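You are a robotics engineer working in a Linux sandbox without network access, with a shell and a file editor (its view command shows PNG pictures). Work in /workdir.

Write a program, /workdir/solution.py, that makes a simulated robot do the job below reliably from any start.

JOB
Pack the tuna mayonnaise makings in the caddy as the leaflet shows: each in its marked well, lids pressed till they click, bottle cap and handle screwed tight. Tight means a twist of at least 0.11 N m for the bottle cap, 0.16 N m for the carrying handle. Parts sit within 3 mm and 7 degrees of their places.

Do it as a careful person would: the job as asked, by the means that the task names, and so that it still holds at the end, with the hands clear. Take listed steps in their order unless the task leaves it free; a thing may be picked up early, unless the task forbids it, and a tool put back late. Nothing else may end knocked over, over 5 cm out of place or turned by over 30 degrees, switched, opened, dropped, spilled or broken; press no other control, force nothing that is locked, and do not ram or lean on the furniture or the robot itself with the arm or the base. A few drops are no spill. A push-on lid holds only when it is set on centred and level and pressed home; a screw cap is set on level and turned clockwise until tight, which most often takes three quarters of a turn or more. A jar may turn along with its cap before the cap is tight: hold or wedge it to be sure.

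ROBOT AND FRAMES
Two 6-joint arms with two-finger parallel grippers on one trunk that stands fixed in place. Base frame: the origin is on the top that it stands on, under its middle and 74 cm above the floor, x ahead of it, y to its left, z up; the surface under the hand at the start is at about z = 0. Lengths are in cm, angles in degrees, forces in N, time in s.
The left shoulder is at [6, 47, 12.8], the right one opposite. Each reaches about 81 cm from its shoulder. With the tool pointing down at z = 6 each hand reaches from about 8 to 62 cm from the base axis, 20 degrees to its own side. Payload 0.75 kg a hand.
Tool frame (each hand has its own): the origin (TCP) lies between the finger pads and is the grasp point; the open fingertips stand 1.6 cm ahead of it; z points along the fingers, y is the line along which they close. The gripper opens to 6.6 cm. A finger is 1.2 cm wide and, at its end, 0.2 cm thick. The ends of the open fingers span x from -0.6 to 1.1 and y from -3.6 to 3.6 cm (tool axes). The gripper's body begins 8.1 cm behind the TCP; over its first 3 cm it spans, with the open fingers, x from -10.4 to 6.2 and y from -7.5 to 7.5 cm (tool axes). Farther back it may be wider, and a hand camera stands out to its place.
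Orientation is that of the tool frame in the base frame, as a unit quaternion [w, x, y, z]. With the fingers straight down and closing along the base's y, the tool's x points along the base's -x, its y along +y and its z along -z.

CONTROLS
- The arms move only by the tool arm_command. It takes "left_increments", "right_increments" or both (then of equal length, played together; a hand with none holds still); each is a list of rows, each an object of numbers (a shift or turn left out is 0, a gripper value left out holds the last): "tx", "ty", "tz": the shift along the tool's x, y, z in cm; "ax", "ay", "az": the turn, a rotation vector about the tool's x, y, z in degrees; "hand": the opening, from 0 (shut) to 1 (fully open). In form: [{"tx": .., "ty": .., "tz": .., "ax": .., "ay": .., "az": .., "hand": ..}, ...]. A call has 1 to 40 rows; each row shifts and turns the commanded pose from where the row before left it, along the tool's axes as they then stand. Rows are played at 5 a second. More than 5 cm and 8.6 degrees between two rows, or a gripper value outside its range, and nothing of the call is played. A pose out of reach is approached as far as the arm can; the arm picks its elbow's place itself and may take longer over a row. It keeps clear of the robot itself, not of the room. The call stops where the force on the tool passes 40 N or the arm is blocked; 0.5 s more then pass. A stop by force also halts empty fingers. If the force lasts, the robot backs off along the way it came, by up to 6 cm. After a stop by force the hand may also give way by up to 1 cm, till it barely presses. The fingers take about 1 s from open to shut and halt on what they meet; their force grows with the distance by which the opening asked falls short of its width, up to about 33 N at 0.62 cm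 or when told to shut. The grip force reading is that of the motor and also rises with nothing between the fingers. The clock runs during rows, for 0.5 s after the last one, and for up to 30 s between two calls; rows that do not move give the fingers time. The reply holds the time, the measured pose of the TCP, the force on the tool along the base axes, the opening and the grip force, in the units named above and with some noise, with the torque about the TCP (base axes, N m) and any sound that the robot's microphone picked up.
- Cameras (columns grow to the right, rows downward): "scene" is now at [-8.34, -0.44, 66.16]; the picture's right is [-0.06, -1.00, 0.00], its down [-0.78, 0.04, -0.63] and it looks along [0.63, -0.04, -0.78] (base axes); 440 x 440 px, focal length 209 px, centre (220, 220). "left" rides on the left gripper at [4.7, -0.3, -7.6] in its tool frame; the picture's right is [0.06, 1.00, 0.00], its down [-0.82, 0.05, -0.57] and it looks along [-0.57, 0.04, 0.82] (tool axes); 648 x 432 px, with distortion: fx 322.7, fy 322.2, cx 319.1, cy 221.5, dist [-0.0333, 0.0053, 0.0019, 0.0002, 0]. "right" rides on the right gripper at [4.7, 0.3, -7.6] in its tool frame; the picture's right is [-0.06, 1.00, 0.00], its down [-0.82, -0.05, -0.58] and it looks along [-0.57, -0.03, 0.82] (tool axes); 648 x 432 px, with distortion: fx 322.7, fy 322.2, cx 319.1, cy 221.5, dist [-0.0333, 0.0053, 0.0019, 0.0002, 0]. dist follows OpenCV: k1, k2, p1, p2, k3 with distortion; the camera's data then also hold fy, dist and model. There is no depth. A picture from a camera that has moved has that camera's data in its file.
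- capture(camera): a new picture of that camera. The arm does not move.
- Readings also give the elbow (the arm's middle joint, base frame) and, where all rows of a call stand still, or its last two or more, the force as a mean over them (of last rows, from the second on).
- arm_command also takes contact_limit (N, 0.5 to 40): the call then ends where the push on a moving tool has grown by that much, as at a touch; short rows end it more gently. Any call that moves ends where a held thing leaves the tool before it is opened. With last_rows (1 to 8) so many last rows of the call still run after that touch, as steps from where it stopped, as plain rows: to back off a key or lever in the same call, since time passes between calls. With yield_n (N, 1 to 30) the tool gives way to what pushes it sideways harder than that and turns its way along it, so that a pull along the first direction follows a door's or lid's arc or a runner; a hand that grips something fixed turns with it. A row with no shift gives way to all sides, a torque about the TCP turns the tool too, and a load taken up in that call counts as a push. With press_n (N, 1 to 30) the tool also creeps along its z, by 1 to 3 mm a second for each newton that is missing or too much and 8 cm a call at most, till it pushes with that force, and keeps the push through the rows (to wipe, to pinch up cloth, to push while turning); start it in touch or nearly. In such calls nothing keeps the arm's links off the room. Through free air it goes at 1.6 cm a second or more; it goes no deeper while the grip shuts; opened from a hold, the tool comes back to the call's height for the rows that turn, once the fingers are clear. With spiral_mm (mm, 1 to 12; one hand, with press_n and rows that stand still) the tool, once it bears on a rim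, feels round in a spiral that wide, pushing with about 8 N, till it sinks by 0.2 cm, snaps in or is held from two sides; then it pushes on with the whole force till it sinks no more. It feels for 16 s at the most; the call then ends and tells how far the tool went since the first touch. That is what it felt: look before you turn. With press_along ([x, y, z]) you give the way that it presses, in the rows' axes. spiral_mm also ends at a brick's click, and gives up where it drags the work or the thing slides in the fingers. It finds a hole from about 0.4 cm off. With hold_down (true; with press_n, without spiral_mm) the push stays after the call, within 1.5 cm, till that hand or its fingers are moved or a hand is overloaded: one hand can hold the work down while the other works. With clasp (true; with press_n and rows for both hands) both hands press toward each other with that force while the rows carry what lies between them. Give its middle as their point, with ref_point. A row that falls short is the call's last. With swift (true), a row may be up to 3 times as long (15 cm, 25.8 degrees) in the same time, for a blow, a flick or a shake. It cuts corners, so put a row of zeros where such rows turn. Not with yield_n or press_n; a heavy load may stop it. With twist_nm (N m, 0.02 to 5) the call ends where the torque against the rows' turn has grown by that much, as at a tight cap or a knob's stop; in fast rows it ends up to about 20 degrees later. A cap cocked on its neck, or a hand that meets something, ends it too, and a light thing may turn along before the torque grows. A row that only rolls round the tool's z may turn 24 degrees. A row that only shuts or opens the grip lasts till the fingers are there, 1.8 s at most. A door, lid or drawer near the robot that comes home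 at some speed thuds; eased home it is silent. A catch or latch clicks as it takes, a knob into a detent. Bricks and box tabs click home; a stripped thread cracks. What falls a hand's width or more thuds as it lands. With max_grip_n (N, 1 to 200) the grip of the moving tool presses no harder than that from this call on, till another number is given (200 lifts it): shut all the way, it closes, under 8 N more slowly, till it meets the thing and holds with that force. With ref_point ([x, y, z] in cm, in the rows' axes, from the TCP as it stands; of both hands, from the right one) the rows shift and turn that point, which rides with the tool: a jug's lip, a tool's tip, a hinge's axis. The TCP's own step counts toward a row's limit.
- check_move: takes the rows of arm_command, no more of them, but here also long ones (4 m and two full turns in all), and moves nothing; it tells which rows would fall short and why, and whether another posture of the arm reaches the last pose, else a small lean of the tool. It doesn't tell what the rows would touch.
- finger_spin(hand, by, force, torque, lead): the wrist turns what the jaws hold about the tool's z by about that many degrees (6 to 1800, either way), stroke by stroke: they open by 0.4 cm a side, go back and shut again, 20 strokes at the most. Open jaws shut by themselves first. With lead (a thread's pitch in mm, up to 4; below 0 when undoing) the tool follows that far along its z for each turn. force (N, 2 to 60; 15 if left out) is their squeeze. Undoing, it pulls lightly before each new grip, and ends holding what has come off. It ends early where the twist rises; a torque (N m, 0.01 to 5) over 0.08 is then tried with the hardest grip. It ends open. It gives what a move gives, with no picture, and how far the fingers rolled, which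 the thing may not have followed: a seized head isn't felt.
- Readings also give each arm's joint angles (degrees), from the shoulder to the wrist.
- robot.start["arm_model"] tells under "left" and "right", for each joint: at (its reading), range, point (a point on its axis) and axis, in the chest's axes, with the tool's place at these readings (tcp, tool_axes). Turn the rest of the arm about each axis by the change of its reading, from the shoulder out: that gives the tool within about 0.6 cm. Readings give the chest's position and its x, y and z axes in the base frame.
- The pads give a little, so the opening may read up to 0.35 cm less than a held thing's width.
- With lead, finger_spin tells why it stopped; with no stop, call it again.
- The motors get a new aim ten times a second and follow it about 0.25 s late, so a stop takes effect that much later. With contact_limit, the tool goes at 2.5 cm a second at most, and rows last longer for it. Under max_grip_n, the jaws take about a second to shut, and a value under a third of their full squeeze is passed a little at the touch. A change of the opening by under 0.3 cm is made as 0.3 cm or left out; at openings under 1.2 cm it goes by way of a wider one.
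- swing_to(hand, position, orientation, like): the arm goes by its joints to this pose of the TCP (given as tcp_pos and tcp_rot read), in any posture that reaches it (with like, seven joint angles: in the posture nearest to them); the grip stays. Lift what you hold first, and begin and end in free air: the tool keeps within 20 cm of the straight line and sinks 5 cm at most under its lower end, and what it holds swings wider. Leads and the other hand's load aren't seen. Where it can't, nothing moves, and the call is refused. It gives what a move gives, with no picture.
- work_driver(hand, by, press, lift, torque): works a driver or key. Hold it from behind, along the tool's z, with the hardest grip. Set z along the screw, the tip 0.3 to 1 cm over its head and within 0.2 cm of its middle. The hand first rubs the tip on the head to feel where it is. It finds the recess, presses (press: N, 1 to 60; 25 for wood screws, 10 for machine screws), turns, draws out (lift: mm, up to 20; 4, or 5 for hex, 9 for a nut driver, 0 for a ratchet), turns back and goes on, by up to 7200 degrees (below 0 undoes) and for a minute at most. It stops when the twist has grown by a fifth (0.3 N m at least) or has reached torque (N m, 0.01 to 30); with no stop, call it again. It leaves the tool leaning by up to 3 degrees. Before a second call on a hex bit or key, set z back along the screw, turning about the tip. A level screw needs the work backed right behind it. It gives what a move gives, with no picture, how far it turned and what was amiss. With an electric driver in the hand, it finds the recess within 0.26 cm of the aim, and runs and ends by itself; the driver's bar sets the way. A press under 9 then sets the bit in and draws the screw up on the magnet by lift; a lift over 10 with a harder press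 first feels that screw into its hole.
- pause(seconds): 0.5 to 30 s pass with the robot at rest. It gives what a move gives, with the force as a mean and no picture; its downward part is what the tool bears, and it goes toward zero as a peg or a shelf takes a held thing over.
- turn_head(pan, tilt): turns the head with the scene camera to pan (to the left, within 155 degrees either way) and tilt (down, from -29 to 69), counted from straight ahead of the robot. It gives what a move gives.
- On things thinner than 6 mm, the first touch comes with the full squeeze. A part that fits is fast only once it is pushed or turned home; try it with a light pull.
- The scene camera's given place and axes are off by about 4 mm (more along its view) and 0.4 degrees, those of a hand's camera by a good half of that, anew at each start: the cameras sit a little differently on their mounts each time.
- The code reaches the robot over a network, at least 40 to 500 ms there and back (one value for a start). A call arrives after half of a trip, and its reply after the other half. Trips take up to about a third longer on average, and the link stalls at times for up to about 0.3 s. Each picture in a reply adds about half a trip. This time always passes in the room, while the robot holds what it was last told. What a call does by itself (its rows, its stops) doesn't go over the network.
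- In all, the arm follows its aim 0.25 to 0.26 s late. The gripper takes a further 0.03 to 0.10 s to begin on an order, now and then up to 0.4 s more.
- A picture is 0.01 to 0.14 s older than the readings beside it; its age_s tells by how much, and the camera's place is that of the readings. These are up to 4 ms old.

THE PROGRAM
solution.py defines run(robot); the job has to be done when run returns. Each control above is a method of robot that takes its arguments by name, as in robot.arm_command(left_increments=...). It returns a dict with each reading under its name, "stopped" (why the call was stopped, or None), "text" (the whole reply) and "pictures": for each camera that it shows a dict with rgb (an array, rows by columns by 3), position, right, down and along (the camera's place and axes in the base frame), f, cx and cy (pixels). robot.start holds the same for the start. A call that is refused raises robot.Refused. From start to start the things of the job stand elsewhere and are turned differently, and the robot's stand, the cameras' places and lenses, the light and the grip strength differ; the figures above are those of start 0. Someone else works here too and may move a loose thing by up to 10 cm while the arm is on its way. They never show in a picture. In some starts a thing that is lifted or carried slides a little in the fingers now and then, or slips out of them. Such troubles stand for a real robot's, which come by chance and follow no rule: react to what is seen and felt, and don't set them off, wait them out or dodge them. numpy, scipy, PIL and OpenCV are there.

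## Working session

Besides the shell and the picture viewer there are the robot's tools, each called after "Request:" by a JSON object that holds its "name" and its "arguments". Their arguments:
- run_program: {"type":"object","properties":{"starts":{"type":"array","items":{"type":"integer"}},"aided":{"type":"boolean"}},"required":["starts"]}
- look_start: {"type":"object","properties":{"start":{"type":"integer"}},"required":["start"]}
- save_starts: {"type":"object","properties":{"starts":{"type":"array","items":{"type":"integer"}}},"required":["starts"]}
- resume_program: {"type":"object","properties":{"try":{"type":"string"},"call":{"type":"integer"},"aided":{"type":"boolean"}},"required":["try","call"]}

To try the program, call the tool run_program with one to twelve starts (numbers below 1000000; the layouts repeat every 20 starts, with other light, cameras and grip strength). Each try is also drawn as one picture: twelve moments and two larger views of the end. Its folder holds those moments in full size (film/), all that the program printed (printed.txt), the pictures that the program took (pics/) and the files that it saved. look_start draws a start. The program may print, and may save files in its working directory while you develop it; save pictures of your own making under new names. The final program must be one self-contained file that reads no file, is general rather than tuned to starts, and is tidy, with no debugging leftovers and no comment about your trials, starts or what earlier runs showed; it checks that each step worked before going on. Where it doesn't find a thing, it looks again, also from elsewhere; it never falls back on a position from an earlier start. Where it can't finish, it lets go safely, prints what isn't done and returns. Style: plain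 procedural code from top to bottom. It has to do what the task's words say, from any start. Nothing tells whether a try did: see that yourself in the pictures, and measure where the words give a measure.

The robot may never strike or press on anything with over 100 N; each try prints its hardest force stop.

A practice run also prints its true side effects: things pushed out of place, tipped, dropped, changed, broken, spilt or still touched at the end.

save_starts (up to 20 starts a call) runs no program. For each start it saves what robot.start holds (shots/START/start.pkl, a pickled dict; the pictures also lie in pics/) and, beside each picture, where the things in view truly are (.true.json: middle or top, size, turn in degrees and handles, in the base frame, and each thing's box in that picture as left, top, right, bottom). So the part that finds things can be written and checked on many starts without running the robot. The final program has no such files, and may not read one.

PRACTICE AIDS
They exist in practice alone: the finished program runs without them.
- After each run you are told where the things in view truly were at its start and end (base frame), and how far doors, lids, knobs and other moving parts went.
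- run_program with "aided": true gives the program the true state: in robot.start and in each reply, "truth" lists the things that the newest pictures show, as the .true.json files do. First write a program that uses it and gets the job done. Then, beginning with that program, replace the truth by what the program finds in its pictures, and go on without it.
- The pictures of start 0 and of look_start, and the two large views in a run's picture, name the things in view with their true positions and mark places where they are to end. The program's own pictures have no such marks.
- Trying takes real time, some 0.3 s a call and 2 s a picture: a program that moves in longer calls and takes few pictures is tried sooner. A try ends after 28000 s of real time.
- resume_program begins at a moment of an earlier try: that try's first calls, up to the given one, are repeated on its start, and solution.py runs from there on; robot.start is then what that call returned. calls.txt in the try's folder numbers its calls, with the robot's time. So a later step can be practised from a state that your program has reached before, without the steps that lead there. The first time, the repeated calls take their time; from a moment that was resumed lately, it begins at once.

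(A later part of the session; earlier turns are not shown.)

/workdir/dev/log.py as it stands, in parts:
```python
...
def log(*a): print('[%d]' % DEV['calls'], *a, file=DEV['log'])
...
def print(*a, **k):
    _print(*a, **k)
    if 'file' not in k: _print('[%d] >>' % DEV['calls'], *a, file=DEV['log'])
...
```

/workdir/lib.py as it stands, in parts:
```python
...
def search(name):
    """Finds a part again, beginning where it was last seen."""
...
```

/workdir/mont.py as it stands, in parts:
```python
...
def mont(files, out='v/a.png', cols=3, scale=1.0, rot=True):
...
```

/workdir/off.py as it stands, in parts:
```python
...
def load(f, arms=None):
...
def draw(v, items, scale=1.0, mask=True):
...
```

```bash
cd /workdir && s=128;  awk '/== close_pot/{f=1} f' runs/038_start$s/log.txt | grep -v "identify .* 1 0" | awk '/DROP/{f=1} f' | cut -c1-170 | head -120; echo; echo "### 126";  awk '/== screw_on/{f=1} f' runs/038_start126/log.txt | grep -v "identify .* 1 0" | cut -c1-170 | head -50
```

```text
[217] DROP lid 2 [38.58  7.12 12.18]
[218] >> Setback: test drop.
[218] -- regroup
[219] LOSE 90/0.92/0.00 lid 2 true [47.1, 8.3, 1.8] t0 | err [-8.69 -0.91 11.  ] tilt 0.5
[221] search lid 2
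[230] identify lid 2 4 0.84 [41.83 12.74  1.74]
[230] locate lid 2 4 0.70 (array([41.81, 12.76,  1.81]), 179)
[230] found lid 2 true [41.7, 12.9, 1.8] t180 | err [-0.03  0.01  0.01] tilt 179.0
[230] pick left lid 2 lean 180
[234] look 98/0.88/0.88 lid 2 true [41.7, 12.9, 1.8] t180 | err [ 0.02 -0.01 -0.07] tilt 179.0
[239] look 82/0.73/0.73 lid 2 true [41.7, 12.9, 1.8] t180 | err [-0.   -0.01 -0.05] tilt 179.7
[244] squeeze 5.47 [-0.5, 0.4, 2.7] 27.0
[244] closed 5.47 q [ 43.1  33.8  78.3   1.6  68.1 -47.3]
[246] grip 67/0.73/0.00 lid 2 true [41.4, 13.2, 3.9] t179 | err [-0.   -0.08  0.01] tilt 179.1
[246] -- put_down left
[248] grip 56/0.59/0.00 lid 2 true [14.9, 13.8, 3.5] t179 | err [ 0.09 -0.03 -0.22] tilt 178.6
[252] look 90/0.80/0.80 lid 2 true [14.7, 13.8, 0.6] t180 | err [ 0.04 -0.02 -0.11] tilt 178.8
[252] pick left lid 2 lean 180
[255] look 84/0.79/0.79 lid 2 true [14.7, 13.8, 0.6] t180 | err [ 0.08 -0.03  0.  ] tilt 176.3
[259] look 74/0.65/0.65 lid 2 true [14.7, 13.8, 0.6] t180 | err [ 0.06 -0.   -0.09] tilt 179.1
[264] squeeze 5.5 [-1.3, 4.5, 0.3] 26.8
[264] closed 5.5 q [ 74.9   9.5 121.7  -1.   47.   26.7]
[266] grip 54/0.59/0.00 lid 2 true [14.8, 13.9, 3.7] t180 | err [ 0.02 -0.02 -0.01] tilt 179.5
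[266] -- put_down left
[268] grip 64/0.67/0.00 lid 2 true [14.8, 13.8, 3.2] t180 | err [ 0.02  0.04 -0.17] tilt 179.3
[272] look 88/0.77/0.77 lid 2 true [14.9, 13.9, 0.6] t180 | err [ 0.02  0.03 -0.08] tilt 179.4
[272] pick left lid 2 lean 143
[275] look 66/0.56/0.56 lid 2 true [14.9, 13.9, 0.6] t180 | err [ 0.    0.07 -0.14] tilt 179.3
[278] look 60/0.57/0.57 lid 2 true [14.9, 13.9, 0.6] t180 | err [ 0.04  0.06 -0.11] tilt 178.7
[283] squeeze 5.48 [0.1, -0.5, 4.0] 26.8
[283] closed 5.48 q [ 82.9  32.2  93.6 -14.1  89.7 -22.5]
[285] grip 39/0.55/0.00 lid 2 true [14.8, 14.1, 2.9] t179 | err [ 0.06  0.04 -0.19] tilt 177.7
[285] -- hand_over lid 2
[290] passing 87/0.77/0.00 tilt 34
[299] squeeze 5.47 [-1.4, -5.9, 0.0] 27.1
[299] closed 5.47 q [ 71.4   4.8 102.9  25.   44.7  41.4]
[300] -- end_hand_over
[305] grip 68/0.69/0.00 lid 2 true [29.3, -41.7, 22.9] t2 | err [0.25 0.04 0.08] tilt 1.7
[305] -- set_aside right
[305] -- put_down right
[307] grip 71/0.71/0.00 lid 2 true [15.3, -0.1, 3.0] t1 | err [ 0.02 -0.14 -0.05] tilt 1.8
[311] look 99/0.87/0.87 lid 2 true [14.9, 0.1, 0.6] t0 | err [-0.11 -0.14 -0.06] tilt 0.9
[311] pick left lid 2 lean 0
[315] look 103/0.95/0.95 lid 2 true [14.9, 0.1, 0.6] t0 | err [-0.    0.03  0.01] tilt 2.4
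[319] look 91/0.81/0.81 lid 2 true [14.9, 0.1, 0.6] t0 | err [-0.03  0.04 -0.01] tilt 0.5
[324] squeeze 5.48 [-0.5, -1.5, -0.4] 26.7
[324] closed 5.48 q [79.2 31.5 85.3 -1.5 63.7 59.8]
[326] grip 64/0.65/0.00 lid 2 true [15.0, 0.4, 3.2] t1 | err [-0.03 -0.02 -0.01] tilt 0.9
[326] >> Setback: the lid 2 could not be taken in a useful grip.
[326] -- regroup
[330] grip 81/0.82/0.00 lid 2 true [37.6, 5.4, 12.5] t1 | err [ 0.07 -0.04  0.05] tilt 1.1
[330] caddy 129/0.88/0.00 [ 0.02 -0.02  0.   -0.    0.01 -0.01]
[332] grip 90/0.92/0.00 lid 2 true [38.0, 5.2, 9.0] t0 | err [-0.   -0.06 -0.01] tilt 0.6
[337] lower 0.25 True [-0.05  0.12  0.11]
[338] press 5  [-0.9, 3.1, 5.4] [5.77 8.38 3.97]
[341] caddy 192/0.93/0.00 [ 0.   -0.    0.   -0.    0.01  0.01]
[341] inspect 98/0.86/0.00 lid 2 true [37.6, 5.5, 7.1] t0 | err [-0.03 -0.    0.02] tilt 0.1 beside 0.16 above 0.02 lean 0.1
[344] press 10  [1.4, -1.4, 12.0] [5.89 8.21 5.1 ]
[345] press 16  [-0.1, 1.3, 17.7] [5.97 8.19 5.05]
[346] heard: snap
[346] press 22  [-2.6, 4.3, 23.8] [5.97 8.22 5.03]
[347] == close_pot cucumber cpu 57 t 702
[347] pick right lid 1 lean 0
[351] look 101/0.89/0.89 lid 1 true [47.8, -22.0, 1.8] t0 | err [0.15 0.14 0.12] tilt 0.9
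[354] look 101/0.89/0.89 lid 1 true [47.8, -22.0, 1.8] t0 | err [0.16 0.12 0.12] tilt 0.8
[357] squeeze 5.45 [3.7, 2.1, 2.2] 26.9
[357] closed 5.45 q [29.7 33.  80.3  2.9 66.9  2.2]
[359] grip 72/0.73/0.00 lid 1 true [47.3, -22.2, 4.2] t1 | err [0.19 0.08 0.14] tilt 1.4
[361] grip 69/0.70/0.00 lid 1 true [27.9, -11.4, 12.4] t2 | err [-0.01  0.02  0.13] tilt 1.4
[361] caddy 146/1.00/0.00 [ 0.06 -0.04  0.04 -0.02 -0.   -0.07]
[363] grip 80/0.81/0.00 lid 1 true [27.3, -11.7, 8.7] t1 | err [ 0.08 -0.04  0.05] tilt 0.2
[369] lower 0.25 True [-0.02 -0.13  0.05]
[370] press 5  [1.0, -0.1, 8.4] [-4.13 -8.18  3.93]
[373] caddy 173/0.96/0.00 [ 0.08 -0.03  0.02 -0.01 -0.01 -0.08]
[373] inspect 107/0.92/0.00 lid 1 true [27.5, -11.4, 7.1] t0 | err [ 0.05 -0.    0.04] tilt 0.1 beside 0.12 above 0.02 lean 0.1
[377] press 10  [-0.5, -2.2, 12.3] [-4.17 -8.13  5.12]
[378] heard: snap
[378] press 16  [-1.3, -2.0, 17.0] [-4.17 -8.15  5.  ]
[379] == close_pot tomato cpu 61 t 762
[379] pick left lid 4 lean 0
[383] look 103/0.94/0.94 lid 4 true [47.1, 8.3, 1.8] t0 | err [ 0.04 -0.03 -0.02] tilt 0.8
[387] look 101/0.89/0.89 lid 4 true [47.1, 8.3, 1.8] t0 | err [ 0.05 -0.05 -0.02] tilt 0.3
[391] squeeze 5.5 [1.4, -0.3, 2.5] 27.1
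[391] closed 5.5 q [42.4 51.  46.7  1.  82.7 12.2]
[393] grip 88/0.90/0.00 lid 4 true [47.0, 8.4, 4.2] t1 | err [ 0.03 -0.02 -0.01] tilt 0.8
[394] DROP lid 4 [29.84  5.66 12.37]
[395] >> Setback: test drop.
[395] -- regroup
[396] LOSE 88/0.90/0.00 lid 4 true [37.6, 5.5, 7.0] t0 | err [-7.86  0.29  5.95] tilt 1.1
[398] search lid 4
[408] identify lid 4 4 0.83 [32.8   8.61  4.75]
[408] locate lid 4 4 0.52 (array([32.78,  8.57,  4.87]), 0)
[408] found lid 4 true [32.6, 8.7, 4.8] t180 | err [ 0.05 -0.02  0.07] tilt 0.4
[408] pick left lid 4 lean 0
[412] look 72/0.65/0.65 lid 4 true [32.6, 8.7, 4.8] t180 | err [ 0.1  -0.    0.01] tilt 1.0
[415] look 65/0.58/0.58 lid 4 true [32.6, 8.7, 4.8] t180 | err [ 0.1  -0.02 -0.01] tilt 0.7
[420] squeeze 5.48 [2.2, -1.6, 0.0] 26.7
[420] closed 5.48 q [54.1 26.7 85.   0.3 68.5 41.2]
[422] grip 58/0.58/0.00 lid 4 true [32.6, 9.2, 7.4] t179 | err [-0.01  0.   -0.01] tilt 0.7
[424] grip 54/0.55/0.00 lid 4 true [27.5, 5.6, 12.6] t179 | err [-0.02 -0.03  0.08] tilt 0.7
[424] caddy 82/0.83/0.00 [ 0.01 -0.    0.02 -0.01  0.   -0.06]
[426] grip 54/0.55/0.00 lid 4 true [27.4, 5.4, 8.8] t179 | err [ 0.03 -0.    0.05] tilt 0.4
[435] lower 0.25 False [ 0.05 -0.16  0.57]
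[437] grip 65/0.68/0.00 lid 4 true [27.4, 5.7, 7.8] t179 | err [-0.04 -0.04 -0.72] tilt 5.1
[447] lower 0.25 True [0.09 0.15 0.25]
[448] press 5  [-1.3, 0.6, 7.0] [-4.29  8.21  4.46]
[451] caddy 152/0.87/0.00 [-0.01 -0.01 -0.01 -0.01  0.   -0.08]
[451] inspect 78/0.72/0.00 lid 4 true [27.5, 5.6, 7.8] t180 | err [-0.03  0.01 -0.75] tilt 0.1 beside 0.13 above -0.04 lean 0.1
[455] press 10  [-0.4, 0.0, 10.7] [-4.19  8.04  4.95]
[456] press 16  [0.7, -0.1, 16.1] [-4.14  7.92  4.93]
[457] press 22  [-1.0, 0.3, 24.1] [-4.07  7.79  4.94]
[458] press 27  [-0.7, 2.1, 27.7] [-4.    7.65  4.92]
[459] press 30  [-0.7, 0.1, 32.4] [-3.94  7.53  4.93]
[460] >> Setback: the lid 4 did not click on the tomato pot.
[460] -- regroup
[463] pick left lid 4 lean 0
[466] look 74/0.67/0.67 lid 4 true [27.3, 5.9, 7.8] t180 | err [ 0.    0.01 -0.85] tilt 2.2
[469] look 81/0.77/0.77 lid 4 true [27.3, 5.9, 7.8] t180 | err [ 0.06  0.04 -0.84] tilt 4.7
[471] squeeze 5.47 [-1.1, 1.1, 2.0] 26.9
[471] closed 5.47 q [60.5 24.  84.6  3.5 71.3 38.9]

### 126
[496] == screw_on cap bottle cpu 64 t 928
[496] pick right cap lean 0
[501] look 58/1.00/1.00 cap true [35.8, -29.2, 2.1] t0 | err [ 0.03  0.04 -0.15] tilt 0.2
[505] look 57/0.98/0.98 cap true [35.8, -29.2, 2.1] t0 | err [ 0.01  0.03 -0.03] tilt 0.2
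[509] squeeze 2.85 [-3.2, -3.0, -0.2] 23.2
[509] closed 2.85 q [ 31.6   8.9 118.5  -0.8  51.3  -1.3]
[511] grip 30/1.00/0.00 cap true [35.8, -29.2, 4.8] t0 | err [-0.02  0.01 -0.08] tilt 0.4
[512] DROP cap [ 37.74 -11.81  15.32]
[513] heard: thud
[513] >> Setback: test drop.
[513] -- regroup
[514] heard: thud
[514] LOSE 30/1.00/0.00 cap true [35.8, -29.2, 4.8] t0 | err [ 2.22 17.74 11.37] tilt 0.6
[515] heard: thud
[516] search cap
[526] identify cap 4 0.62 [ 27.7  -14.19   5.7 ]
[526] locate cap 4 0.10 False
[537] found cap true [-72.2, 34.0, -72.5] t91 | err [ 97.88 -48.96  78.09] tilt 91.5
[537] pick right cap lean 105
[540] look 23/0.55/0.55 cap true [-72.2, 34.0, -72.5] t91 | err [ 97.83 -49.12  78.29] tilt 86.4
[543] LOSE 20/0.34/0.33 cap true [-72.2, 34.0, -72.5] t91 | err [ 97.83 -49.12  78.29] tilt 86.4
[543] >> Setback: the cap is not where it was.
[543] -- regroup
[546] search cap
[556] identify cap 4 0.53 [ 28.52 -14.02   5.73]
[556] locate cap 4 0.01 False
[565] found cap true [-72.2, 34.0, -72.5] t91 | err [ 97.21 -48.42  78.02] tilt 91.0
[565] pick right cap lean 105
[568] LOSE 0/0.00/0.00 cap true [-72.2, 34.0, -72.5] t91 | err [ 97.21 -48.42  78.02] tilt 91.0
[568] >> Setback: the cap is not where it was.
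[568] -- regroup
[571] search cap
[581] identify cap 4 0.31 [29.46 -9.88  5.69]
[581] locate cap 4 0.01 False
[586] found cap true [-72.2, 34.0, -72.5] t91 | err [ 97.17 -48.35  78.05] tilt 91.6
[586] pick right cap lean 90
[589] look 19/0.58/0.52 cap true [-72.2, 34.0, -72.5] t91 | err [ 97.2  -48.35  78.04] tilt 92.3
[592] look 21/0.60/0.58 cap true [-72.2, 34.0, -72.5] t91 | err [ 97.21 -48.31  78.06] tilt 92.9
[594] squeeze 4.42 [0.0, -0.1, 4.5] 22.9
[594] >> Setback: the fingers did not shut on the cap as they should.
[594] -- regroup
[597] pick right cap lean 105
[600] LOSE 6/0.27/0.03 cap true [-72.2, 34.0, -72.5] t91 | err [ 97.21 -48.31  78.06] tilt 92.9
[600] >> Setback: the cap is not where it was.
[600] -- regroup
[603] search cap
[613] identify cap 4 0.58 [ 26.46 -13.96   5.73]
[613] locate cap 4 0.34 False
[625] found cap true [-72.2, 34.0, -72.5] t91 | err [ 97.16 -48.35  78.03] tilt 91.2
[625] pick right cap lean 90
```

```bash
cd /workdir && cat off.py ev12.py mont.py; ls runs/038_start127/views | sed -n '50,75p' | tr '\n' ' '
```

```text
"""offline helpers: load saved views"""
import pickle, glob, cv2, numpy as np, lib
from lib import *
from mont import mont
np.set_printoptions(precision=2, suppress=True, linewidth=200)
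def load(f, arms=None):
    d = pickle.load(open(f, 'rb'))
    raw = dict(d['raw']); raw['rgb'] = cv2.imdecode(raw['rgb'], 1)
    STATE.update(d['state']); STATE['reading'] = d['reading']
    ARMS.update(arms or d['arms']); THINGS.clear(); THINGS.update(d['things'])
    STATE.setdefault('sounds', []); STATE.setdefault('shunned', [])
    if 'table' not in d['state'] and 'caddy' in STATE: STATE['table'] = STATE['caddy'] @ shift(z=-CADDY_TOP)
    for t in THINGS.values(): t.setdefault('packed', False); t.setdefault('fallen', False)
    v = make_view(raw, d['camera'] if d['camera'] in SIDE else None)
    v.update(truth=d['truth'], tag=d['tag'], rgb=raw['rgb'], file=f)
    return v
def files(run): return sorted(glob.glob(f'runs/{run}/views/*.pkl'))
def draw(v, items, scale=1.0, mask=True):
    im = np.ascontiguousarray(v['rgb'][:, :, ::-1])
    if mask:
        cs, _ = cv2.findContours((v['free'] < 0.5).astype(np.uint8), cv2.RETR_LIST, cv2.CHAIN_APPROX_NONE); cv2.drawContours(im, cs, -1, (90, 60, 0), 1)
    im = cv2.resize(im, None, fx=scale, fy=scale, interpolation=cv2.INTER_CUBIC)
    for pose, outline, *col in items:
        if not len(outline): continue
        for p in project(v, apply(pose, outline[:, :3])):
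            cv2.circle(im, tuple(np.round(((p + 0.5) * scale - 0.5) * 8).astype(int)), 6, col[0] if col else (0, 255, 255), -1, cv2.LINE_AA, 3)
    im = np.ascontiguousarray(im[::-1, ::-1]) if v['hand'] else im
    cv2.putText(im, v['file'].split('/')[1][-7:] + ' ' + v['file'][-8:-4] + ' ' + str(v['hand']) + ' ' + str(v['tag']), (5, 16), 0, 0.5, (0, 255, 255), 1)
    return im
def kind_of(n): return 'pot' if n.endswith(' pot') else {'pot lid':'lid','bottle cap':'cap','lemon juice bottle':'bottle','carrying handle':'handle'}.get(n)
"""ev12.py run name call call ...: tumbled search on these views"""
from off import *
import sys,time
def trial(run,name,calls,show=True):
    views=[load(f'runs/{run}/views/{int(n):04d}.pkl') for n in calls]
    kind=THINGS[name]['kind']; THINGS[name]['pose']=None; near=THINGS[name]['last seen']
    T=STATE['table']@shift(z=CADDY_TOP)@inv(STATE['true_caddy'])
    known=[middle_of(kind,pose_of(n)) for n,t in THINGS.items() if t['kind']==kind and pose_of(n) is not None]
    ts=[t for v in views for t in v['truth'] if kind_of(t['name'])==kind and (kind!='pot' or name in t['name'])]
    t=max(ts,key=lambda t:min([np.linalg.norm(apply(T,t['centre'])-k) for k in known]+[9])); c=apply(T,t['centre'])
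    t0=time.process_time(); places=lumps(name,views,near)
    print(run,name,'true',t['centre'],t['tilt'],'lumps',np.linalg.norm(places[:6]-c,axis=1).round(1),'%.1fs'%(time.process_time()-t0))
    for p in places[:2]:
        R=sorted(tumbled_fits(name,views,p),key=lambda r:-r['agree'])
        print('  ',['%d/%.2f e%.1f t%.0f'%(r['agree'],r['share'],np.linalg.norm(middle_of(kind,r['pose'])-c),tilt(r['pose'])) for r in R[:4]],'%.1fs'%(time.process_time()-t0))
if __name__=='__main__': trial(sys.argv[1],sys.argv[2],sys.argv[3:])
import sys, cv2, numpy as np, os
def mont(files, out='v/a.png', cols=3, scale=1.0, rot=True):
    ims=[]
    for f in files:
        im=cv2.imread(f) if isinstance(f,str) else f
        if isinstance(f,str) and rot and 'scene' not in f and 'film' not in f: im=np.ascontiguousarray(im[::-1,::-1])
        if scale!=1: im=cv2.resize(im,None,fx=scale,fy=scale,interpolation=cv2.INTER_CUBIC if scale>1 else cv2.INTER_AREA)
        if isinstance(f,str): cv2.putText(im,os.path.basename(f)[:-4],(5,18),0,0.55,(0,255,255),2)
        ims.append(im)
    H=max(i.shape[0] for i in ims); W=max(i.shape[1] for i in ims)
    rows=(len(ims)+cols-1)//cols
    o=np.zeros((rows*H,min(cols,len(ims))*W,3),np.uint8)
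    for k,i in enumerate(ims):
        o[k//cols*H:k//cols*H+i.shape[0],k%cols*W:k%cols*W+i.shape[1]]=i
    cv2.imwrite(out,o)
if __name__=='__main__':
    mont(sys.argv[4:],sys.argv[1],int(sys.argv[2]),float(sys.argv[3]))
0155.pkl 0162.pkl 0164.pkl 0167.pkl 0169.pkl 0173.pkl 0177.pkl 0183.pkl 0185.pkl 0189.pkl 0194.pkl 0198.pkl 0203.pkl 0208.pkl 0219.pkl 0221.pkl 0223.pkl 0235.pkl 0239.pkl 0242.pkl 0249.pkl 0251.pkl 0253.pkl 0264.pkl 0267.pkl 0270.pkl 
```

```bash
cd /workdir && ls runs/038_start127/views | awk '$0>"0274" && $0<"0292"' | tr '\n' ' '; cat > sh.py <<'E'
"""sh.py run cols scale calls...: montage of saved views"""
from off import *
import sys
ims=[draw(load(f'runs/{sys.argv[1]}/views/{int(n):04d}.pkl'),[],mask=False) for n in sys.argv[4:]]
mont(ims,'v/a.png',int(sys.argv[2]),float(sys.argv[3]))
E
python3 sh.py 038_start127 2 1 $(ls runs/038_start127/views | awk '$0>"0277" && $0<"0289"' | sed 's/.pkl//')
```

```text
0274.pkl 0281.pkl 0283.pkl 0286.pkl 0288.pkl 0291.pkl 
```

View /workdir/v/a.png

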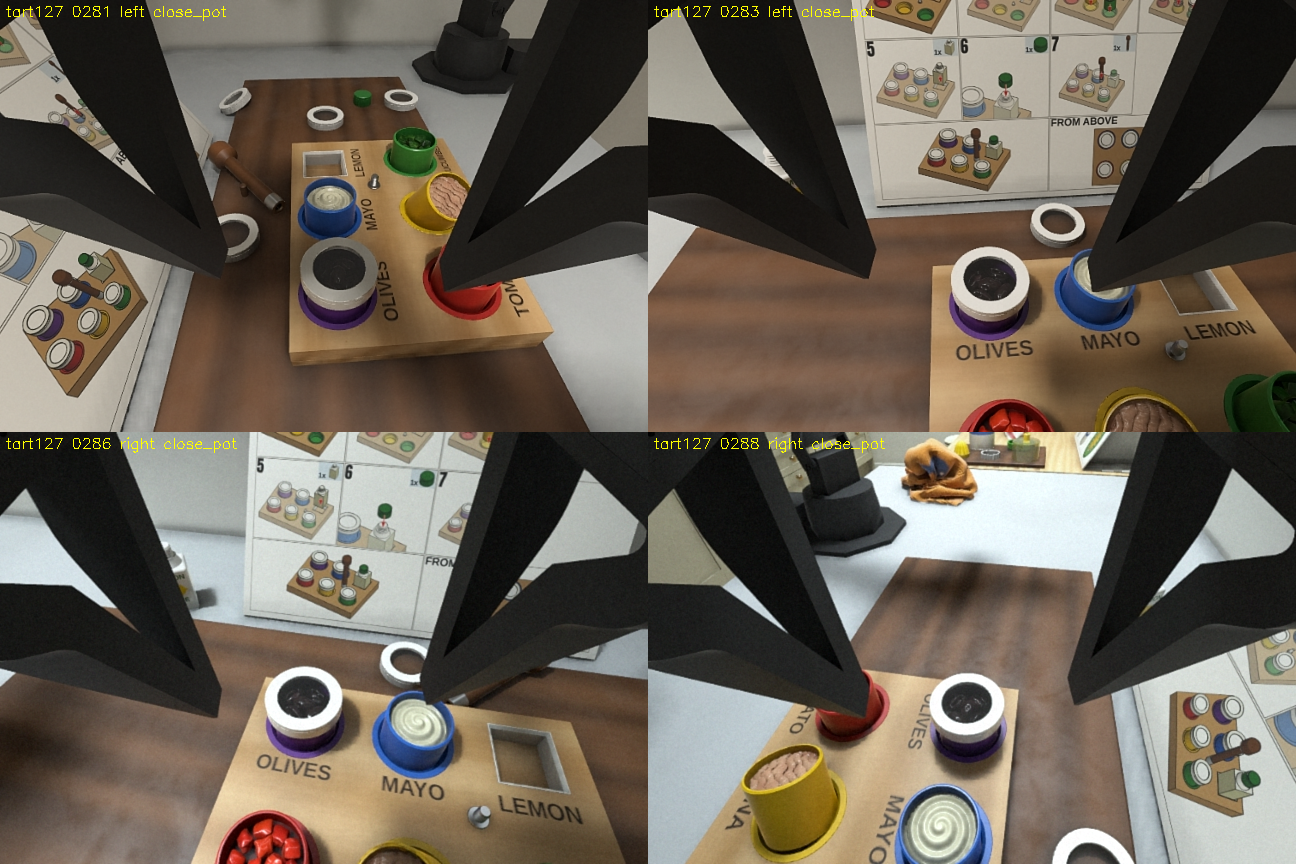

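```bash
cd /workdir && awk '/== pack_in_well tuna/{f=1} /== close_pot/{f=0} f' runs/038_start127/log.txt | cut -c1-170
```

```text
[141] == pack_in_well tuna cpu 33 t 295
[141] pick right tuna lean 0
[145] look 86/0.82/0.82 tuna true [26.0, -22.0, 3.6] t0 | err [ 0.24 -0.1   0.14] tilt 0.3
[150] look 83/0.79/0.79 tuna true [26.0, -22.0, 3.6] t0 | err [ 0.2  -0.07  0.18] tilt 0.2
[153] squeeze 4.7 [2.7, 3.3, -0.2] 12.0
[153] closed 4.7 q [ 49.1   1.9 121.3   5.1  57.6  -4.1]
[155] grip 50/0.70/0.00 tuna true [25.8, -22.1, 6.5] t0 | err [ 0.15 -0.08  0.19] tilt 0.6
[156] DROP tuna [ 25.83 -17.8   10.16]
[157] >> Setback: test drop.
[157] -- regroup
[158] LOSE 50/0.70/0.00 tuna true [25.8, -22.1, 6.5] t0 | err [0.32 4.27 6.04] tilt 0.6
[160] search tuna
[169] identify tuna 4 0.76 [ 26.15 -23.94   3.73]
[169] locate tuna 4 0.58 (array([ 26.21, -24.01,   3.64]), 179)
[169] found tuna true [26.2, -24.0, 3.6] t180 | err [ 0.28 -0.13  0.04] tilt 179.4
[169] pick right tuna lean 180
[173] look 64/0.91/0.91 tuna true [26.2, -24.0, 3.6] t180 | err [ 0.28 -0.08  0.18] tilt 179.8
[177] look 74/0.95/0.95 tuna true [26.2, -24.0, 3.6] t180 | err [ 0.28 -0.04  0.11] tilt 179.8
[181] squeeze 4.7 [-2.0, -0.5, 1.1] 14.2
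[181] closed 4.7 q [ 46.3  -0.1 124.4   5.2  56.5  -6.6]
[183] grip 45/0.78/0.00 tuna true [26.1, -24.2, 6.5] t179 | err [ 0.25 -0.06  0.06] tilt 179.4
[183] reversed False
[183] -- put_down right
[185] grip 31/0.53/0.00 tuna true [15.2, 7.5, 4.6] t179 | err [-0.27 -0.2   0.13] tilt 179.4
[189] look 52/0.67/0.66 tuna true [15.0, 7.3, 2.4] t180 | err [-0.18 -0.23  0.13] tilt 179.8
[189] pick left tuna lean 143
[194] look 57/0.73/0.65 tuna true [15.0, 7.3, 2.4] t180 | err [ 0.03  0.15 -0.07] tilt 179.7
[198] look 59/0.95/0.95 tuna true [15.0, 7.3, 2.4] t180 | err [ 0.04  0.17 -0.09] tilt 178.0
[201] squeeze 4.72 [-0.7, 0.3, 0.2] 12.2
[201] closed 4.72 q [ 81.6  41.8  69.6  -6.4 103.5 -16.8]
[203] grip 35/1.00/0.00 tuna true [15.1, 7.3, 5.3] t180 | err [-0.08  0.16 -0.13] tilt 178.4
[203] reversed False
[203] -- hand_over tuna
[208] passing 57/0.66/0.00 tilt 44
[213] squeeze 4.9 [-0.1, -5.2, 0.0] 14.8
[213] closed 4.9 q [ 68.   -1.7 110.9  40.9  36.1  -8.5]
[214] -- end_hand_over
[219] grip 18/0.25/0.00 tuna true [28.6, -41.8, 22.6] t11 | err [ 0.94 -0.19 -0.37] tilt 1.6
[219] reversed False
[221] grip 19/0.40/0.00 tuna true [28.2, -3.3, 11.2] t13 | err [-0.17  0.19 -0.39] tilt 1.4
[221] caddy 84/0.76/0.00 [-0.04 -0.05  0.02  0.   -0.01  0.06]
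[223] grip 17/0.53/0.00 tuna true [27.6, -3.5, 7.4] t12 | err [-0.27  0.28 -0.35] tilt 0.3
[229] lower 1.35 True [-0.03  0.08  1.09]
[231] press 3  [0.8, 4.1, 4.3] [-4.48  0.69  3.42]
[232] STOP arm_command stopped in row 8 (right hand): it sank and bears again, or is held from two sides; the commanded pose is now the measured one
[232] press 5 {'spiral_mm': 4} [1.6, 1.0, 1.1] [-4.64  1.27  2.86]
[235] caddy 123/0.80/0.00 [-0.04 -0.1   0.05  0.02  0.01  0.1 ]
[235] inspect 18/0.67/0.00 tuna true [27.3, -2.5, 5.5] t26 | err [ 0.26 -1.1  -0.66] tilt 0.7 beside 0.48 above -0.01 lean 0.7
[235] == pack_in_well tomato cpu 42 t 503
[235] pick left tomato lean 0
[239] look 73/0.75/0.75 tomato true [32.0, 16.0, 3.6] t0 | err [ 0.18 -0.03 -0.25] tilt 0.2
[242] look 75/0.72/0.72 tomato true [32.0, 16.0, 3.6] t0 | err [ 0.15  0.01 -0.09] tilt 0.1
[247] squeeze 4.7 [1.1, -0.5, 1.3] 14.5
[247] closed 4.7 q [ 48.7  15.9 102.7   3.9  60.8  -0.5]
[249] grip 65/0.89/0.00 tomato true [32.0, 16.1, 6.4] t0 | err [0.14 0.02 0.  ] tilt 0.3
[251] grip 33/0.70/0.00 tomato true [27.6, 5.4, 11.5] t0 | err [ 0.05 -0.   -0.12] tilt 0.5
[251] caddy 158/0.98/0.00 [ 0.03  0.   -0.03  0.01 -0.    0.04]
[253] grip 22/0.65/0.00 tomato true [27.7, 5.0, 7.9] t1 | err [ 0.09  0.07 -0.12] tilt 0.6
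[259] lower 1.35 True [0.01 0.06 1.29]
[261] press 3  [0.3, 0.4, 4.9] [-4.16  8.26  2.63]
[264] caddy 197/0.95/0.00 [ 0.06  0.01 -0.01  0.01  0.    0.07]
[264] inspect 38/0.83/0.00 tomato true [27.5, 5.4, 4.8] t0 | err [-0.08  0.05 -0.06] tilt 2.5 beside 0.23 above -0.05 lean 2.5
```

```bash
cd /workdir && cat > slips.py <<'E'
import glob,re,sys
for d in sorted(glob.glob('runs/03[0-9]_start*')+glob.glob('runs/04[0-9]_start*')):
    try: L=open(d+'/log.txt').read().split('\n')
    except: continue
    for i,l in enumerate(L):
        if ('held thing left' in l and 'STOP' in l) or 'has left the fingers' in l:
            prev=[x for x in L[:i] if re.search(r'\] (grip|closed|pick|--) ',x)][-1]
            nxt=[x for x in L[i:] if re.search(r'\] (found|LOSE)',x)][:2]
            print(d[5:],l[:60],'|',prev[:75]); 
            for x in nxt: print('      ',x[:130])
E
python3 slips.py; python3 - <<'E'
import glob,re
# large errors in grip lines
for d in sorted(glob.glob('/workdir/runs/03[4-8]_start*')):
    L=open(d+'/log.txt').read().split('\n')
    for l in L:
        m=re.search(r'\] grip (\d+)/([\d.]+)/\S+ (.*) true .* t(\d+) \| err \[(.*)\] tilt ([\d.]+)',l)
        if m:
            e=[float(x) for x in m[5].split()]
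            if max(abs(e[0]),abs(e[1]))>0.6 or abs(e[2])>0.5 or abs(int(m[4])-float(m[6]))>6 and abs(int(m[4])-float(m[6]))<150: print(d[-12:],l[:130])
E
```

```text
030_start52 [211] STOP arm_command stopped in row 8 (left hand): the hel | [210] grip 66/0.90/0.00 tomato true [31.9, 16.4, 6.0] t1 | err [-0.06  0.07
       [212] LOSE 66/0.90/0.00 tomato true [31.9, 16.4, 6.0] t1 | err [-1.73 -3.96  5.49] tilt 0.3
       [217] found tomato true [27.4, 13.8, 3.6] t90 | err [-0.14  0.1   0.34] tilt 90.7
031_start54 [31] STOP arm_command stopped in row 31 (right hand): the he | [30] -- put_down right
       [32] LOSE 29/0.97/0.00 cap true [35.4, -35.4, 4.7] t1 | err [-20.62  35.15  -1.66] tilt 178.6
034_start60 [175] STOP arm_command stopped in row 6 (right hand): the he | [174] grip 52/0.68/0.00 tuna true [30.6, -39.4, 6.3] t0 | err [-0.17 -0.06 
       [176] LOSE 52/0.68/0.00 tuna true [30.6, -39.4, 6.3] t0 | err [-0.29 -0.12  6.33] tilt 0.8
       [181] found tuna true [30.1, -39.5, 3.6] t0 | err [-0.33 -0.29 -0.15] tilt 0.1
034_start61 [204] STOP arm_command stopped in row 6 (left hand): the hel | [203] grip 59/0.83/0.00 tomato true [35.5, 34.0, 6.3] t1 | err [-0.25  0.08
       [205] LOSE 59/0.83/0.00 tomato true [35.5, 34.0, 6.3] t1 | err [-0.38 -0.29  5.  ] tilt 0.6
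       [212] found tomato true [35.3, 33.3, 3.6] t0 | err [-0.21 -0.21 -0.11] tilt 90.0
036_start100 [75] STOP arm_command stopped in row 13 (left hand): the hel | [74] grip 61/0.87/0.00 mayonnaise true [39.8, 16.3, 6.0] t1 | err [-0.01  0
       [76] LOSE 61/0.87/0.00 mayonnaise true [39.8, 16.3, 6.0] t1 | err [ -1.42 -15.98   5.51] tilt 0.6
       [88] found mayonnaise true [37.2, 5.6, 5.7] t62 | err [-0.5  -1.09  0.74] tilt 90.1
036_start108 [104] STOP arm_command stopped in row 4 (right hand): the he | [103] closed 4.58 q [ 47.9  -5.3 133.1 -12.1  67.9 148.2]
       [105] LOSE 86/0.83/0.83 olive true [23.7, -33.4, 3.6] t0 | err [-0.01 -0.13  2.91] tilt 0.7
       [112] found olive true [23.6, -33.3, 3.6] t0 | err [ 0.14 -0.01  0.03] tilt 0.4
036_start108 [501] STOP arm_command stopped in row 1 (left hand): the hel | [500] -- hand_over handle
       [502] LOSE 27/0.57/0.00 handle true [15.1, 7.4, 1.7] t84 | err [0.09 0.25 1.55] tilt 102.0
       [509] found handle true [12.7, 7.6, 1.3] t86 | err [0.08 0.22 0.02] tilt 86.3
037_start121 [166] STOP arm_command stopped in row 4 (left hand): the hel | [165] grip 65/0.92/0.00 cucumber true [49.2, 34.1, 6.2] t1 | err [-0.28  0.
       [167] LOSE 65/0.92/0.00 cucumber true [49.2, 34.1, 6.2] t1 | err [-0.21 -0.    4.9 ] tilt 0.7
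       [175] found cucumber true [48.8, 32.5, 3.6] t0 | err [-0.25  0.04 -0.11] tilt 0.1
037_start125 [348] STOP arm_command stopped in row 16 (right hand): the h | [347] grip 94/0.91/0.00 lid 4 true [50.2, -33.8, 3.8] t1 | err [-0.15 -0.05
       [349] LOSE 94/0.91/0.00 lid 4 true [50.2, -33.8, 3.8] t1 | err [-12.23   9.05   8.7 ] tilt 0.9
038_start130 [234] STOP arm_command stopped in row 8 (right hand): the he | [233] grip 62/0.82/0.00 tuna true [47.2, -16.5, 5.2] t2 | err [-0.03  0.03 
       [235] LOSE 62/0.82/0.00 tuna true [47.2, -16.5, 5.2] t2 | err [-3.86  2.77  6.43] tilt 0.4
       [247] found tuna true [46.5, -16.6, 3.6] t0 | err [ 0.07  0.02 -0.18] tilt 0.7
/034_start61 [119] grip 50/0.70/0.00 olive true [29.7, -37.1, 6.8] t1 | err [-0.2  -0.26 -0.58] tilt 0.7
/034_start61 [504] grip 42/0.49/0.00 handle true [47.2, 1.9, 4.1] t85 | err [ 0.03 -0.08 -0.56] tilt 83.8
/034_start67 [102] grip 45/0.66/0.00 olive true [41.9, -38.9, 6.3] t1 | err [ 0.78  0.18 -0.38] tilt 0.9
/034_start67 [480] grip 59/0.82/0.00 handle true [29.2, -42.0, 18.5] t3 | err [ 0.63 -0.12 -0.  ] tilt 2.1
/034_start68 [423] grip 35/0.90/0.00 cap true [37.6, -11.2, 13.0] t1 | err [-0.05 -0.06  0.23] tilt 14.3
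/034_start68 [427] grip 36/0.95/0.00 cap true [15.0, 0.6, 3.6] t13 | err [-0.05 -0.3   0.08] tilt 0.9
/034_start69 [507] grip 21/0.60/0.00 handle true [14.6, 1.4, 9.7] t1 | err [ 0.01 -0.53  0.33] tilt 10.8
/034_start70 [100] grip 39/0.55/0.00 olive true [49.8, -37.3, 6.1] t1 | err [ 0.69  0.04 -0.72] tilt 3.1
/034_start79 [108] grip 51/0.74/0.00 olive true [26.4, -43.3, 6.8] t0 | err [-0.14  0.01 -0.6 ] tilt 1.1
/035_start82 [480] grip 20/0.27/0.00 handle true [14.5, 13.0, 4.5] t120 | err [ 0.61  1.18 -1.3 ] tilt 73.1
036_start103 [466] grip 29/0.43/0.00 handle true [46.3, -9.4, 5.3] t87 | err [-0.02 -0.49 -0.31] tilt 97.4
036_start103 [468] grip 39/0.58/0.00 handle true [15.2, 0.4, 4.3] t76 | err [ 0.02 -0.13 -0.07] tilt 82.2
036_start108 [500] grip 27/0.57/0.00 handle true [15.1, 7.4, 1.7] t84 | err [0.08 0.16 1.14] tilt 101.9
036_start112 [422] grip 32/0.97/0.00 cap true [42.6, -40.8, 5.0] t0 | err [-0.09 -0.04  0.18] tilt 13.3
036_start112 [424] grip 31/0.94/0.00 cap true [15.2, 0.1, 2.7] t14 | err [ 0.01 -0.13  0.18] tilt 1.7
036_start116 [489] grip 20/0.51/0.00 handle true [14.7, 0.8, 9.3] t0 | err [ 0.05 -0.62  0.24] tilt 13.8
036_start116 [509] grip 12/0.24/0.00 handle true [14.9, 0.6, 8.9] t14 | err [ 0.01 -0.69  0.15] tilt 18.8
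036_start116 [575] grip 20/0.31/0.00 handle true [15.0, 0.4, 13.5] t25 | err [ 0.06 -1.35  1.16] tilt 16.7
036_start116 [621] grip 23/0.31/0.00 handle true [16.1, 1.9, 3.6] t65 | err [-1.24 -2.36 -0.71] tilt 86.9
038_start127 [219] grip 18/0.25/0.00 tuna true [28.6, -41.8, 22.6] t11 | err [ 0.94 -0.19 -0.37] tilt 1.6
038_start127 [221] grip 19/0.40/0.00 tuna true [28.2, -3.3, 11.2] t13 | err [-0.17  0.19 -0.39] tilt 1.4
038_start127 [223] grip 17/0.53/0.00 tuna true [27.6, -3.5, 7.4] t12 | err [-0.27  0.28 -0.35] tilt 0.3
038_start128 [437] grip 65/0.68/0.00 lid 4 true [27.4, 5.7, 7.8] t179 | err [-0.04 -0.04 -0.72] tilt 5.1
038_start128 [473] grip 54/0.59/0.00 lid 4 true [27.1, 6.4, 10.0] t179 | err [ 0.09  0.   -0.75] tilt 4.0
038_start128 [475] grip 49/0.52/0.00 lid 4 true [27.5, 5.4, 13.5] t175 | err [ 0.02 -0.01 -0.68] tilt 0.2
038_start128 [477] grip 60/0.65/0.00 lid 4 true [27.7, 5.3, 9.8] t176 | err [ 0.01  0.   -0.64] tilt 0.7
038_start128 [510] grip 58/0.63/0.00 lid 4 true [27.1, 5.7, 10.7] t179 | err [ 0.16 -0.06 -0.85] tilt 9.6
038_start128 [512] grip 54/0.58/0.00 lid 4 true [27.5, 5.3, 13.5] t170 | err [ 0.1   0.06 -0.83] tilt 0.7
038_start128 [514] grip 53/0.58/0.00 lid 4 true [27.4, 5.5, 9.9] t171 | err [ 0.03  0.   -0.85] tilt 0.5
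038_start128 [545] grip 57/0.63/0.00 lid 4 true [27.0, 5.6, 9.9] t179 | err [ 0.05  0.05 -0.85] tilt 8.3
038_start128 [547] grip 47/0.54/0.00 lid 4 true [27.2, 5.4, 13.6] t171 | err [-0.01 -0.08 -0.86] tilt 0.5
038_start128 [549] grip 46/0.57/0.00 lid 4 true [27.4, 5.2, 10.1] t171 | err [ 0.04 -0.08 -0.87] tilt 1.1
038_start128 [586] grip 56/0.55/0.00 lid 4 true [26.8, 5.7, 9.7] t179 | err [-0.15 -0.05 -0.71] tilt 8.5
038_start128 [588] grip 48/0.47/0.00 lid 4 true [27.7, 5.6, 13.9] t171 | err [-0.06 -0.05 -0.78] tilt 0.5
038_start128 [590] grip 47/0.47/0.00 lid 4 true [27.5, 5.7, 9.3] t171 | err [-0.05 -0.04 -0.81] tilt 0.5
038_start128 [601] grip 49/0.49/0.00 lid 4 true [27.3, 5.0, 9.2] t170 | err [-0.11 -0.12 -0.74] tilt 0.7
038_start128 [657] grip 61/0.67/0.00 lid 4 true [27.3, 5.6, 7.9] t178 | err [ 0.01  0.06 -0.82] tilt 0.9
038_start128 [694] grip 53/0.60/0.00 lid 4 true [27.4, 5.7, 10.7] t179 | err [ 0.05  0.1  -0.81] tilt 9.2
038_start128 [696] grip 45/0.51/0.00 lid 4 true [27.4, 5.4, 13.3] t171 | err [-0.01 -0.02 -0.85] tilt 0.3
038_start128 [698] grip 50/0.56/0.00 lid 4 true [27.4, 5.3, 10.0] t171 | err [ 0.01  0.01 -0.76] tilt 0.8
038_start130 [105] grip 17/0.33/0.00 olive true [38.2, 5.2, 8.8] t1 | err [-0.01  0.17  1.65] tilt 1.3
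038_start130 [107] grip 4/0.11/0.00 olive true [37.6, 5.4, 5.5] t0 | err [-0.05  0.14  1.72] tilt 0.7
038_start130 [116] grip 3/0.09/0.00 olive true [37.6, 5.3, 5.1] t8 | err [-0.22 -0.18  1.66] tilt 0.8
038_start130 [130] grip 13/0.23/0.00 olive true [37.3, 5.8, 10.3] t4 | err [-0.06 -0.01  1.42] tilt 0.4
038_start130 [132] grip 7/0.18/0.00 olive true [37.8, 5.6, 6.2] t4 | err [-0.05 -0.03  1.43] tilt 0.2
038_start130 [142] grip 3/0.09/0.00 olive true [37.5, 5.4, 5.3] t3 | err [-0.06 -0.01  1.45] tilt 0.5
038_start130 [156] grip 18/0.35/0.00 olive true [37.6, 5.4, 8.9] t1 | err [0.04 0.13 1.25] tilt 1.1
038_start131 [203] grip 47/0.78/0.00 tuna true [27.4, -3.7, 8.2] t127 | err [0.03 0.05 0.08] tilt 54.0
```

```bash
cd /workdir && cat ev5.py; export OMP_NUM_THREADS=1; (time python3 ev5.py '034_*') 2>&1 | tail -30
```

```text
"""replays check_grip on saved in-hand views: ev5.py 'glob' [kinds]"""
import sys
from off import *
import lib
kinds=sys.argv[2].split(',') if len(sys.argv)>2 else None
stats={}
for d in sorted(sum((glob.glob(f'runs/{g}') for g in sys.argv[1].split(',')),[])):
    for f in files(d[5:]):
        raw=pickle.load(open(f,'rb')); hand=raw['camera']
        if hand not in SIDE or not raw['truth'] or not raw['arms'][hand]['held']: continue
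        name=raw['arms'][hand]['held']; k=raw['things'][name]['kind']
        if kinds and k not in kinds: continue
        v=load(f); lib.photograph=lambda h: v
        T=STATE['table']@shift(z=4.2)@inv(STATE['true_caddy'])
        c=[(np.linalg.norm(apply(T,t['centre'])-middle_of(k,pose_of(name))),apply(T,t['centre']),t) for t in raw['truth'] if kind_of(t['name'])==k]
        if not c: continue
        _,c,t=min(c,key=lambda e:e[0]); before=pose_of(name)
        try: check_grip(hand)
        except Setback as s: print(f,s); continue
        P=pose_of(name); r=STATE['last']; e=middle_of(k,P)-c; dt=tilt(P)-t['tilt']; moved=step_of(inv(before)@P)
        stats.setdefault(k,[]).append(np.r_[np.abs(e),abs(dt),r['share']])
        if abs(dt)>3.5 or abs(e[2])>0.35 or np.linalg.norm(moved[3:])>5 or abs(middle_of(k,P)[2]-middle_of(k,before)[2])>0.3:
            print(f[5:-4].replace('/views/',':'),hand,name,'%d/%.2f'%(r['agree'],r['share']),'err',e,'tilt %.1f true %d before %.1f'%(tilt(P),t['tilt'],tilt(before)),'dz %.2f'%(middle_of(k,P)[2]-middle_of(k,before)[2]))
for k,s in stats.items(): s=np.array(s); print(k,len(s),'median',np.median(s,0),'p95',np.percentile(s,95,0),'min share %.2f'%s[:,4].min())
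034_start61:0428 left bottle 84/0.71 err [ 0.04 -0.15 -0.16] tilt 2.0 true 1 before 1.7 dz -0.37
034_start61:0504 left handle 42/0.49 err [ 0.03 -0.08 -0.56] tilt 83.8 true 85 before 84.5 dz -0.64
034_start61:0506 left handle 68/0.77 err [ 0.05  0.12 -0.04] tilt 87.2 true 87 before 86.1 dz 0.49
034_start61:0529 left handle 29/0.66 err [-0.01 -0.11  0.37] tilt 0.3 true 3 before 0.3 dz 0.01
034_start66:0425 left bottle 77/0.65 err [-0.01  0.05 -0.01] tilt 0.3 true 0 before 1.8 dz -0.31
034_start66:0495 right handle 57/0.51 err [0.01 0.   0.06] tilt 85.9 true 86 before 86.4 dz -0.32
034_start66:0538 right handle 59/0.77 err [-0.02  0.02 -0.11] tilt 1.8 true 2 before 1.2 dz -0.46
034_start67:0102 right olive 46/0.68 err [ 0.78  0.18 -0.38] tilt 0.9 true 1 before 1.8 dz -0.38
034_start67:0106 right olive 27/0.79 err [ 0.01  0.37 -0.4 ] tilt 0.5 true 1 before 0.6 dz 0.00
034_start67:0373 left bottle 82/0.69 err [-0.06 -0.   -0.25] tilt 2.3 true 2 before 1.6 dz -0.47
034_start68:0101 right olive 46/0.67 err [ 0.28 -0.33 -0.16] tilt 0.1 true 0 before 0.7 dz -0.31
034_start68:0427 right cap 36/0.95 err [-0.05 -0.3   0.08] tilt 0.9 true 13 before 1.0 dz -0.00
034_start69:0112 right olive 42/0.81 err [ 0.23  0.24 -0.27] tilt 1.5 true 2 before 1.5 dz -0.63
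034_start69:0386 left bottle 76/0.64 err [ 0.06 -0.12 -0.17] tilt 1.3 true 1 before 1.1 dz -0.40
034_start69:0395 left bottle 75/0.65 err [ 0.04 -0.13 -0.3 ] tilt 1.0 true 0 before 1.4 dz -0.52
034_start70:0100 right olive 42/0.63 err [ 0.66  0.04 -0.37] tilt 0.7 true 1 before 1.5 dz -0.44
034_start70:0102 right olive 42/0.78 err [ 0.25  0.52 -0.44] tilt 4.0 true 3 before 1.7 dz 0.33
034_start70:0104 right olive 23/0.74 err [ 0.29  0.47 -0.47] tilt 0.5 true 2 before 0.7 dz -0.01
034_start71:0186 right tuna 29/0.83 err [ 0.18  0.21 -0.35] tilt 2.1 true 1 before 0.4 dz -0.29
034_start77:0120 right olive 26/0.90 err [ 0.24  0.29 -0.43] tilt 0.7 true 3 before 0.6 dz 0.01
034_start77:0396 right bottle 81/0.59 err [ 0.    0.01 -0.04] tilt 1.1 true 2 before 1.5 dz -0.45
pot 185 median [0.06 0.05 0.09 0.56 0.83] p95 [0.26 0.29 0.32 1.57 0.97] min share 0.58
lid 182 median [0.05 0.04 0.05 0.31 0.8 ] p95 [0.27 0.11 0.14 0.82 0.93] min share 0.54
bottle 45 median [0.05 0.05 0.15 0.45 0.67] p95 [0.19 0.19 0.32 1.01 0.73] min share 0.54
cap 34 median [0.04 0.04 0.07 0.33 0.97] p95 [0.26 0.15 0.16 1.44 1.  ] min share 0.79
handle 62 median [0.07 0.1  0.12 0.74 0.71] p95 [0.3  0.25 0.29 2.58 0.92] min share 0.49

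real	0m55.393s
user	0m54.762s
sys	0m0.432s
```

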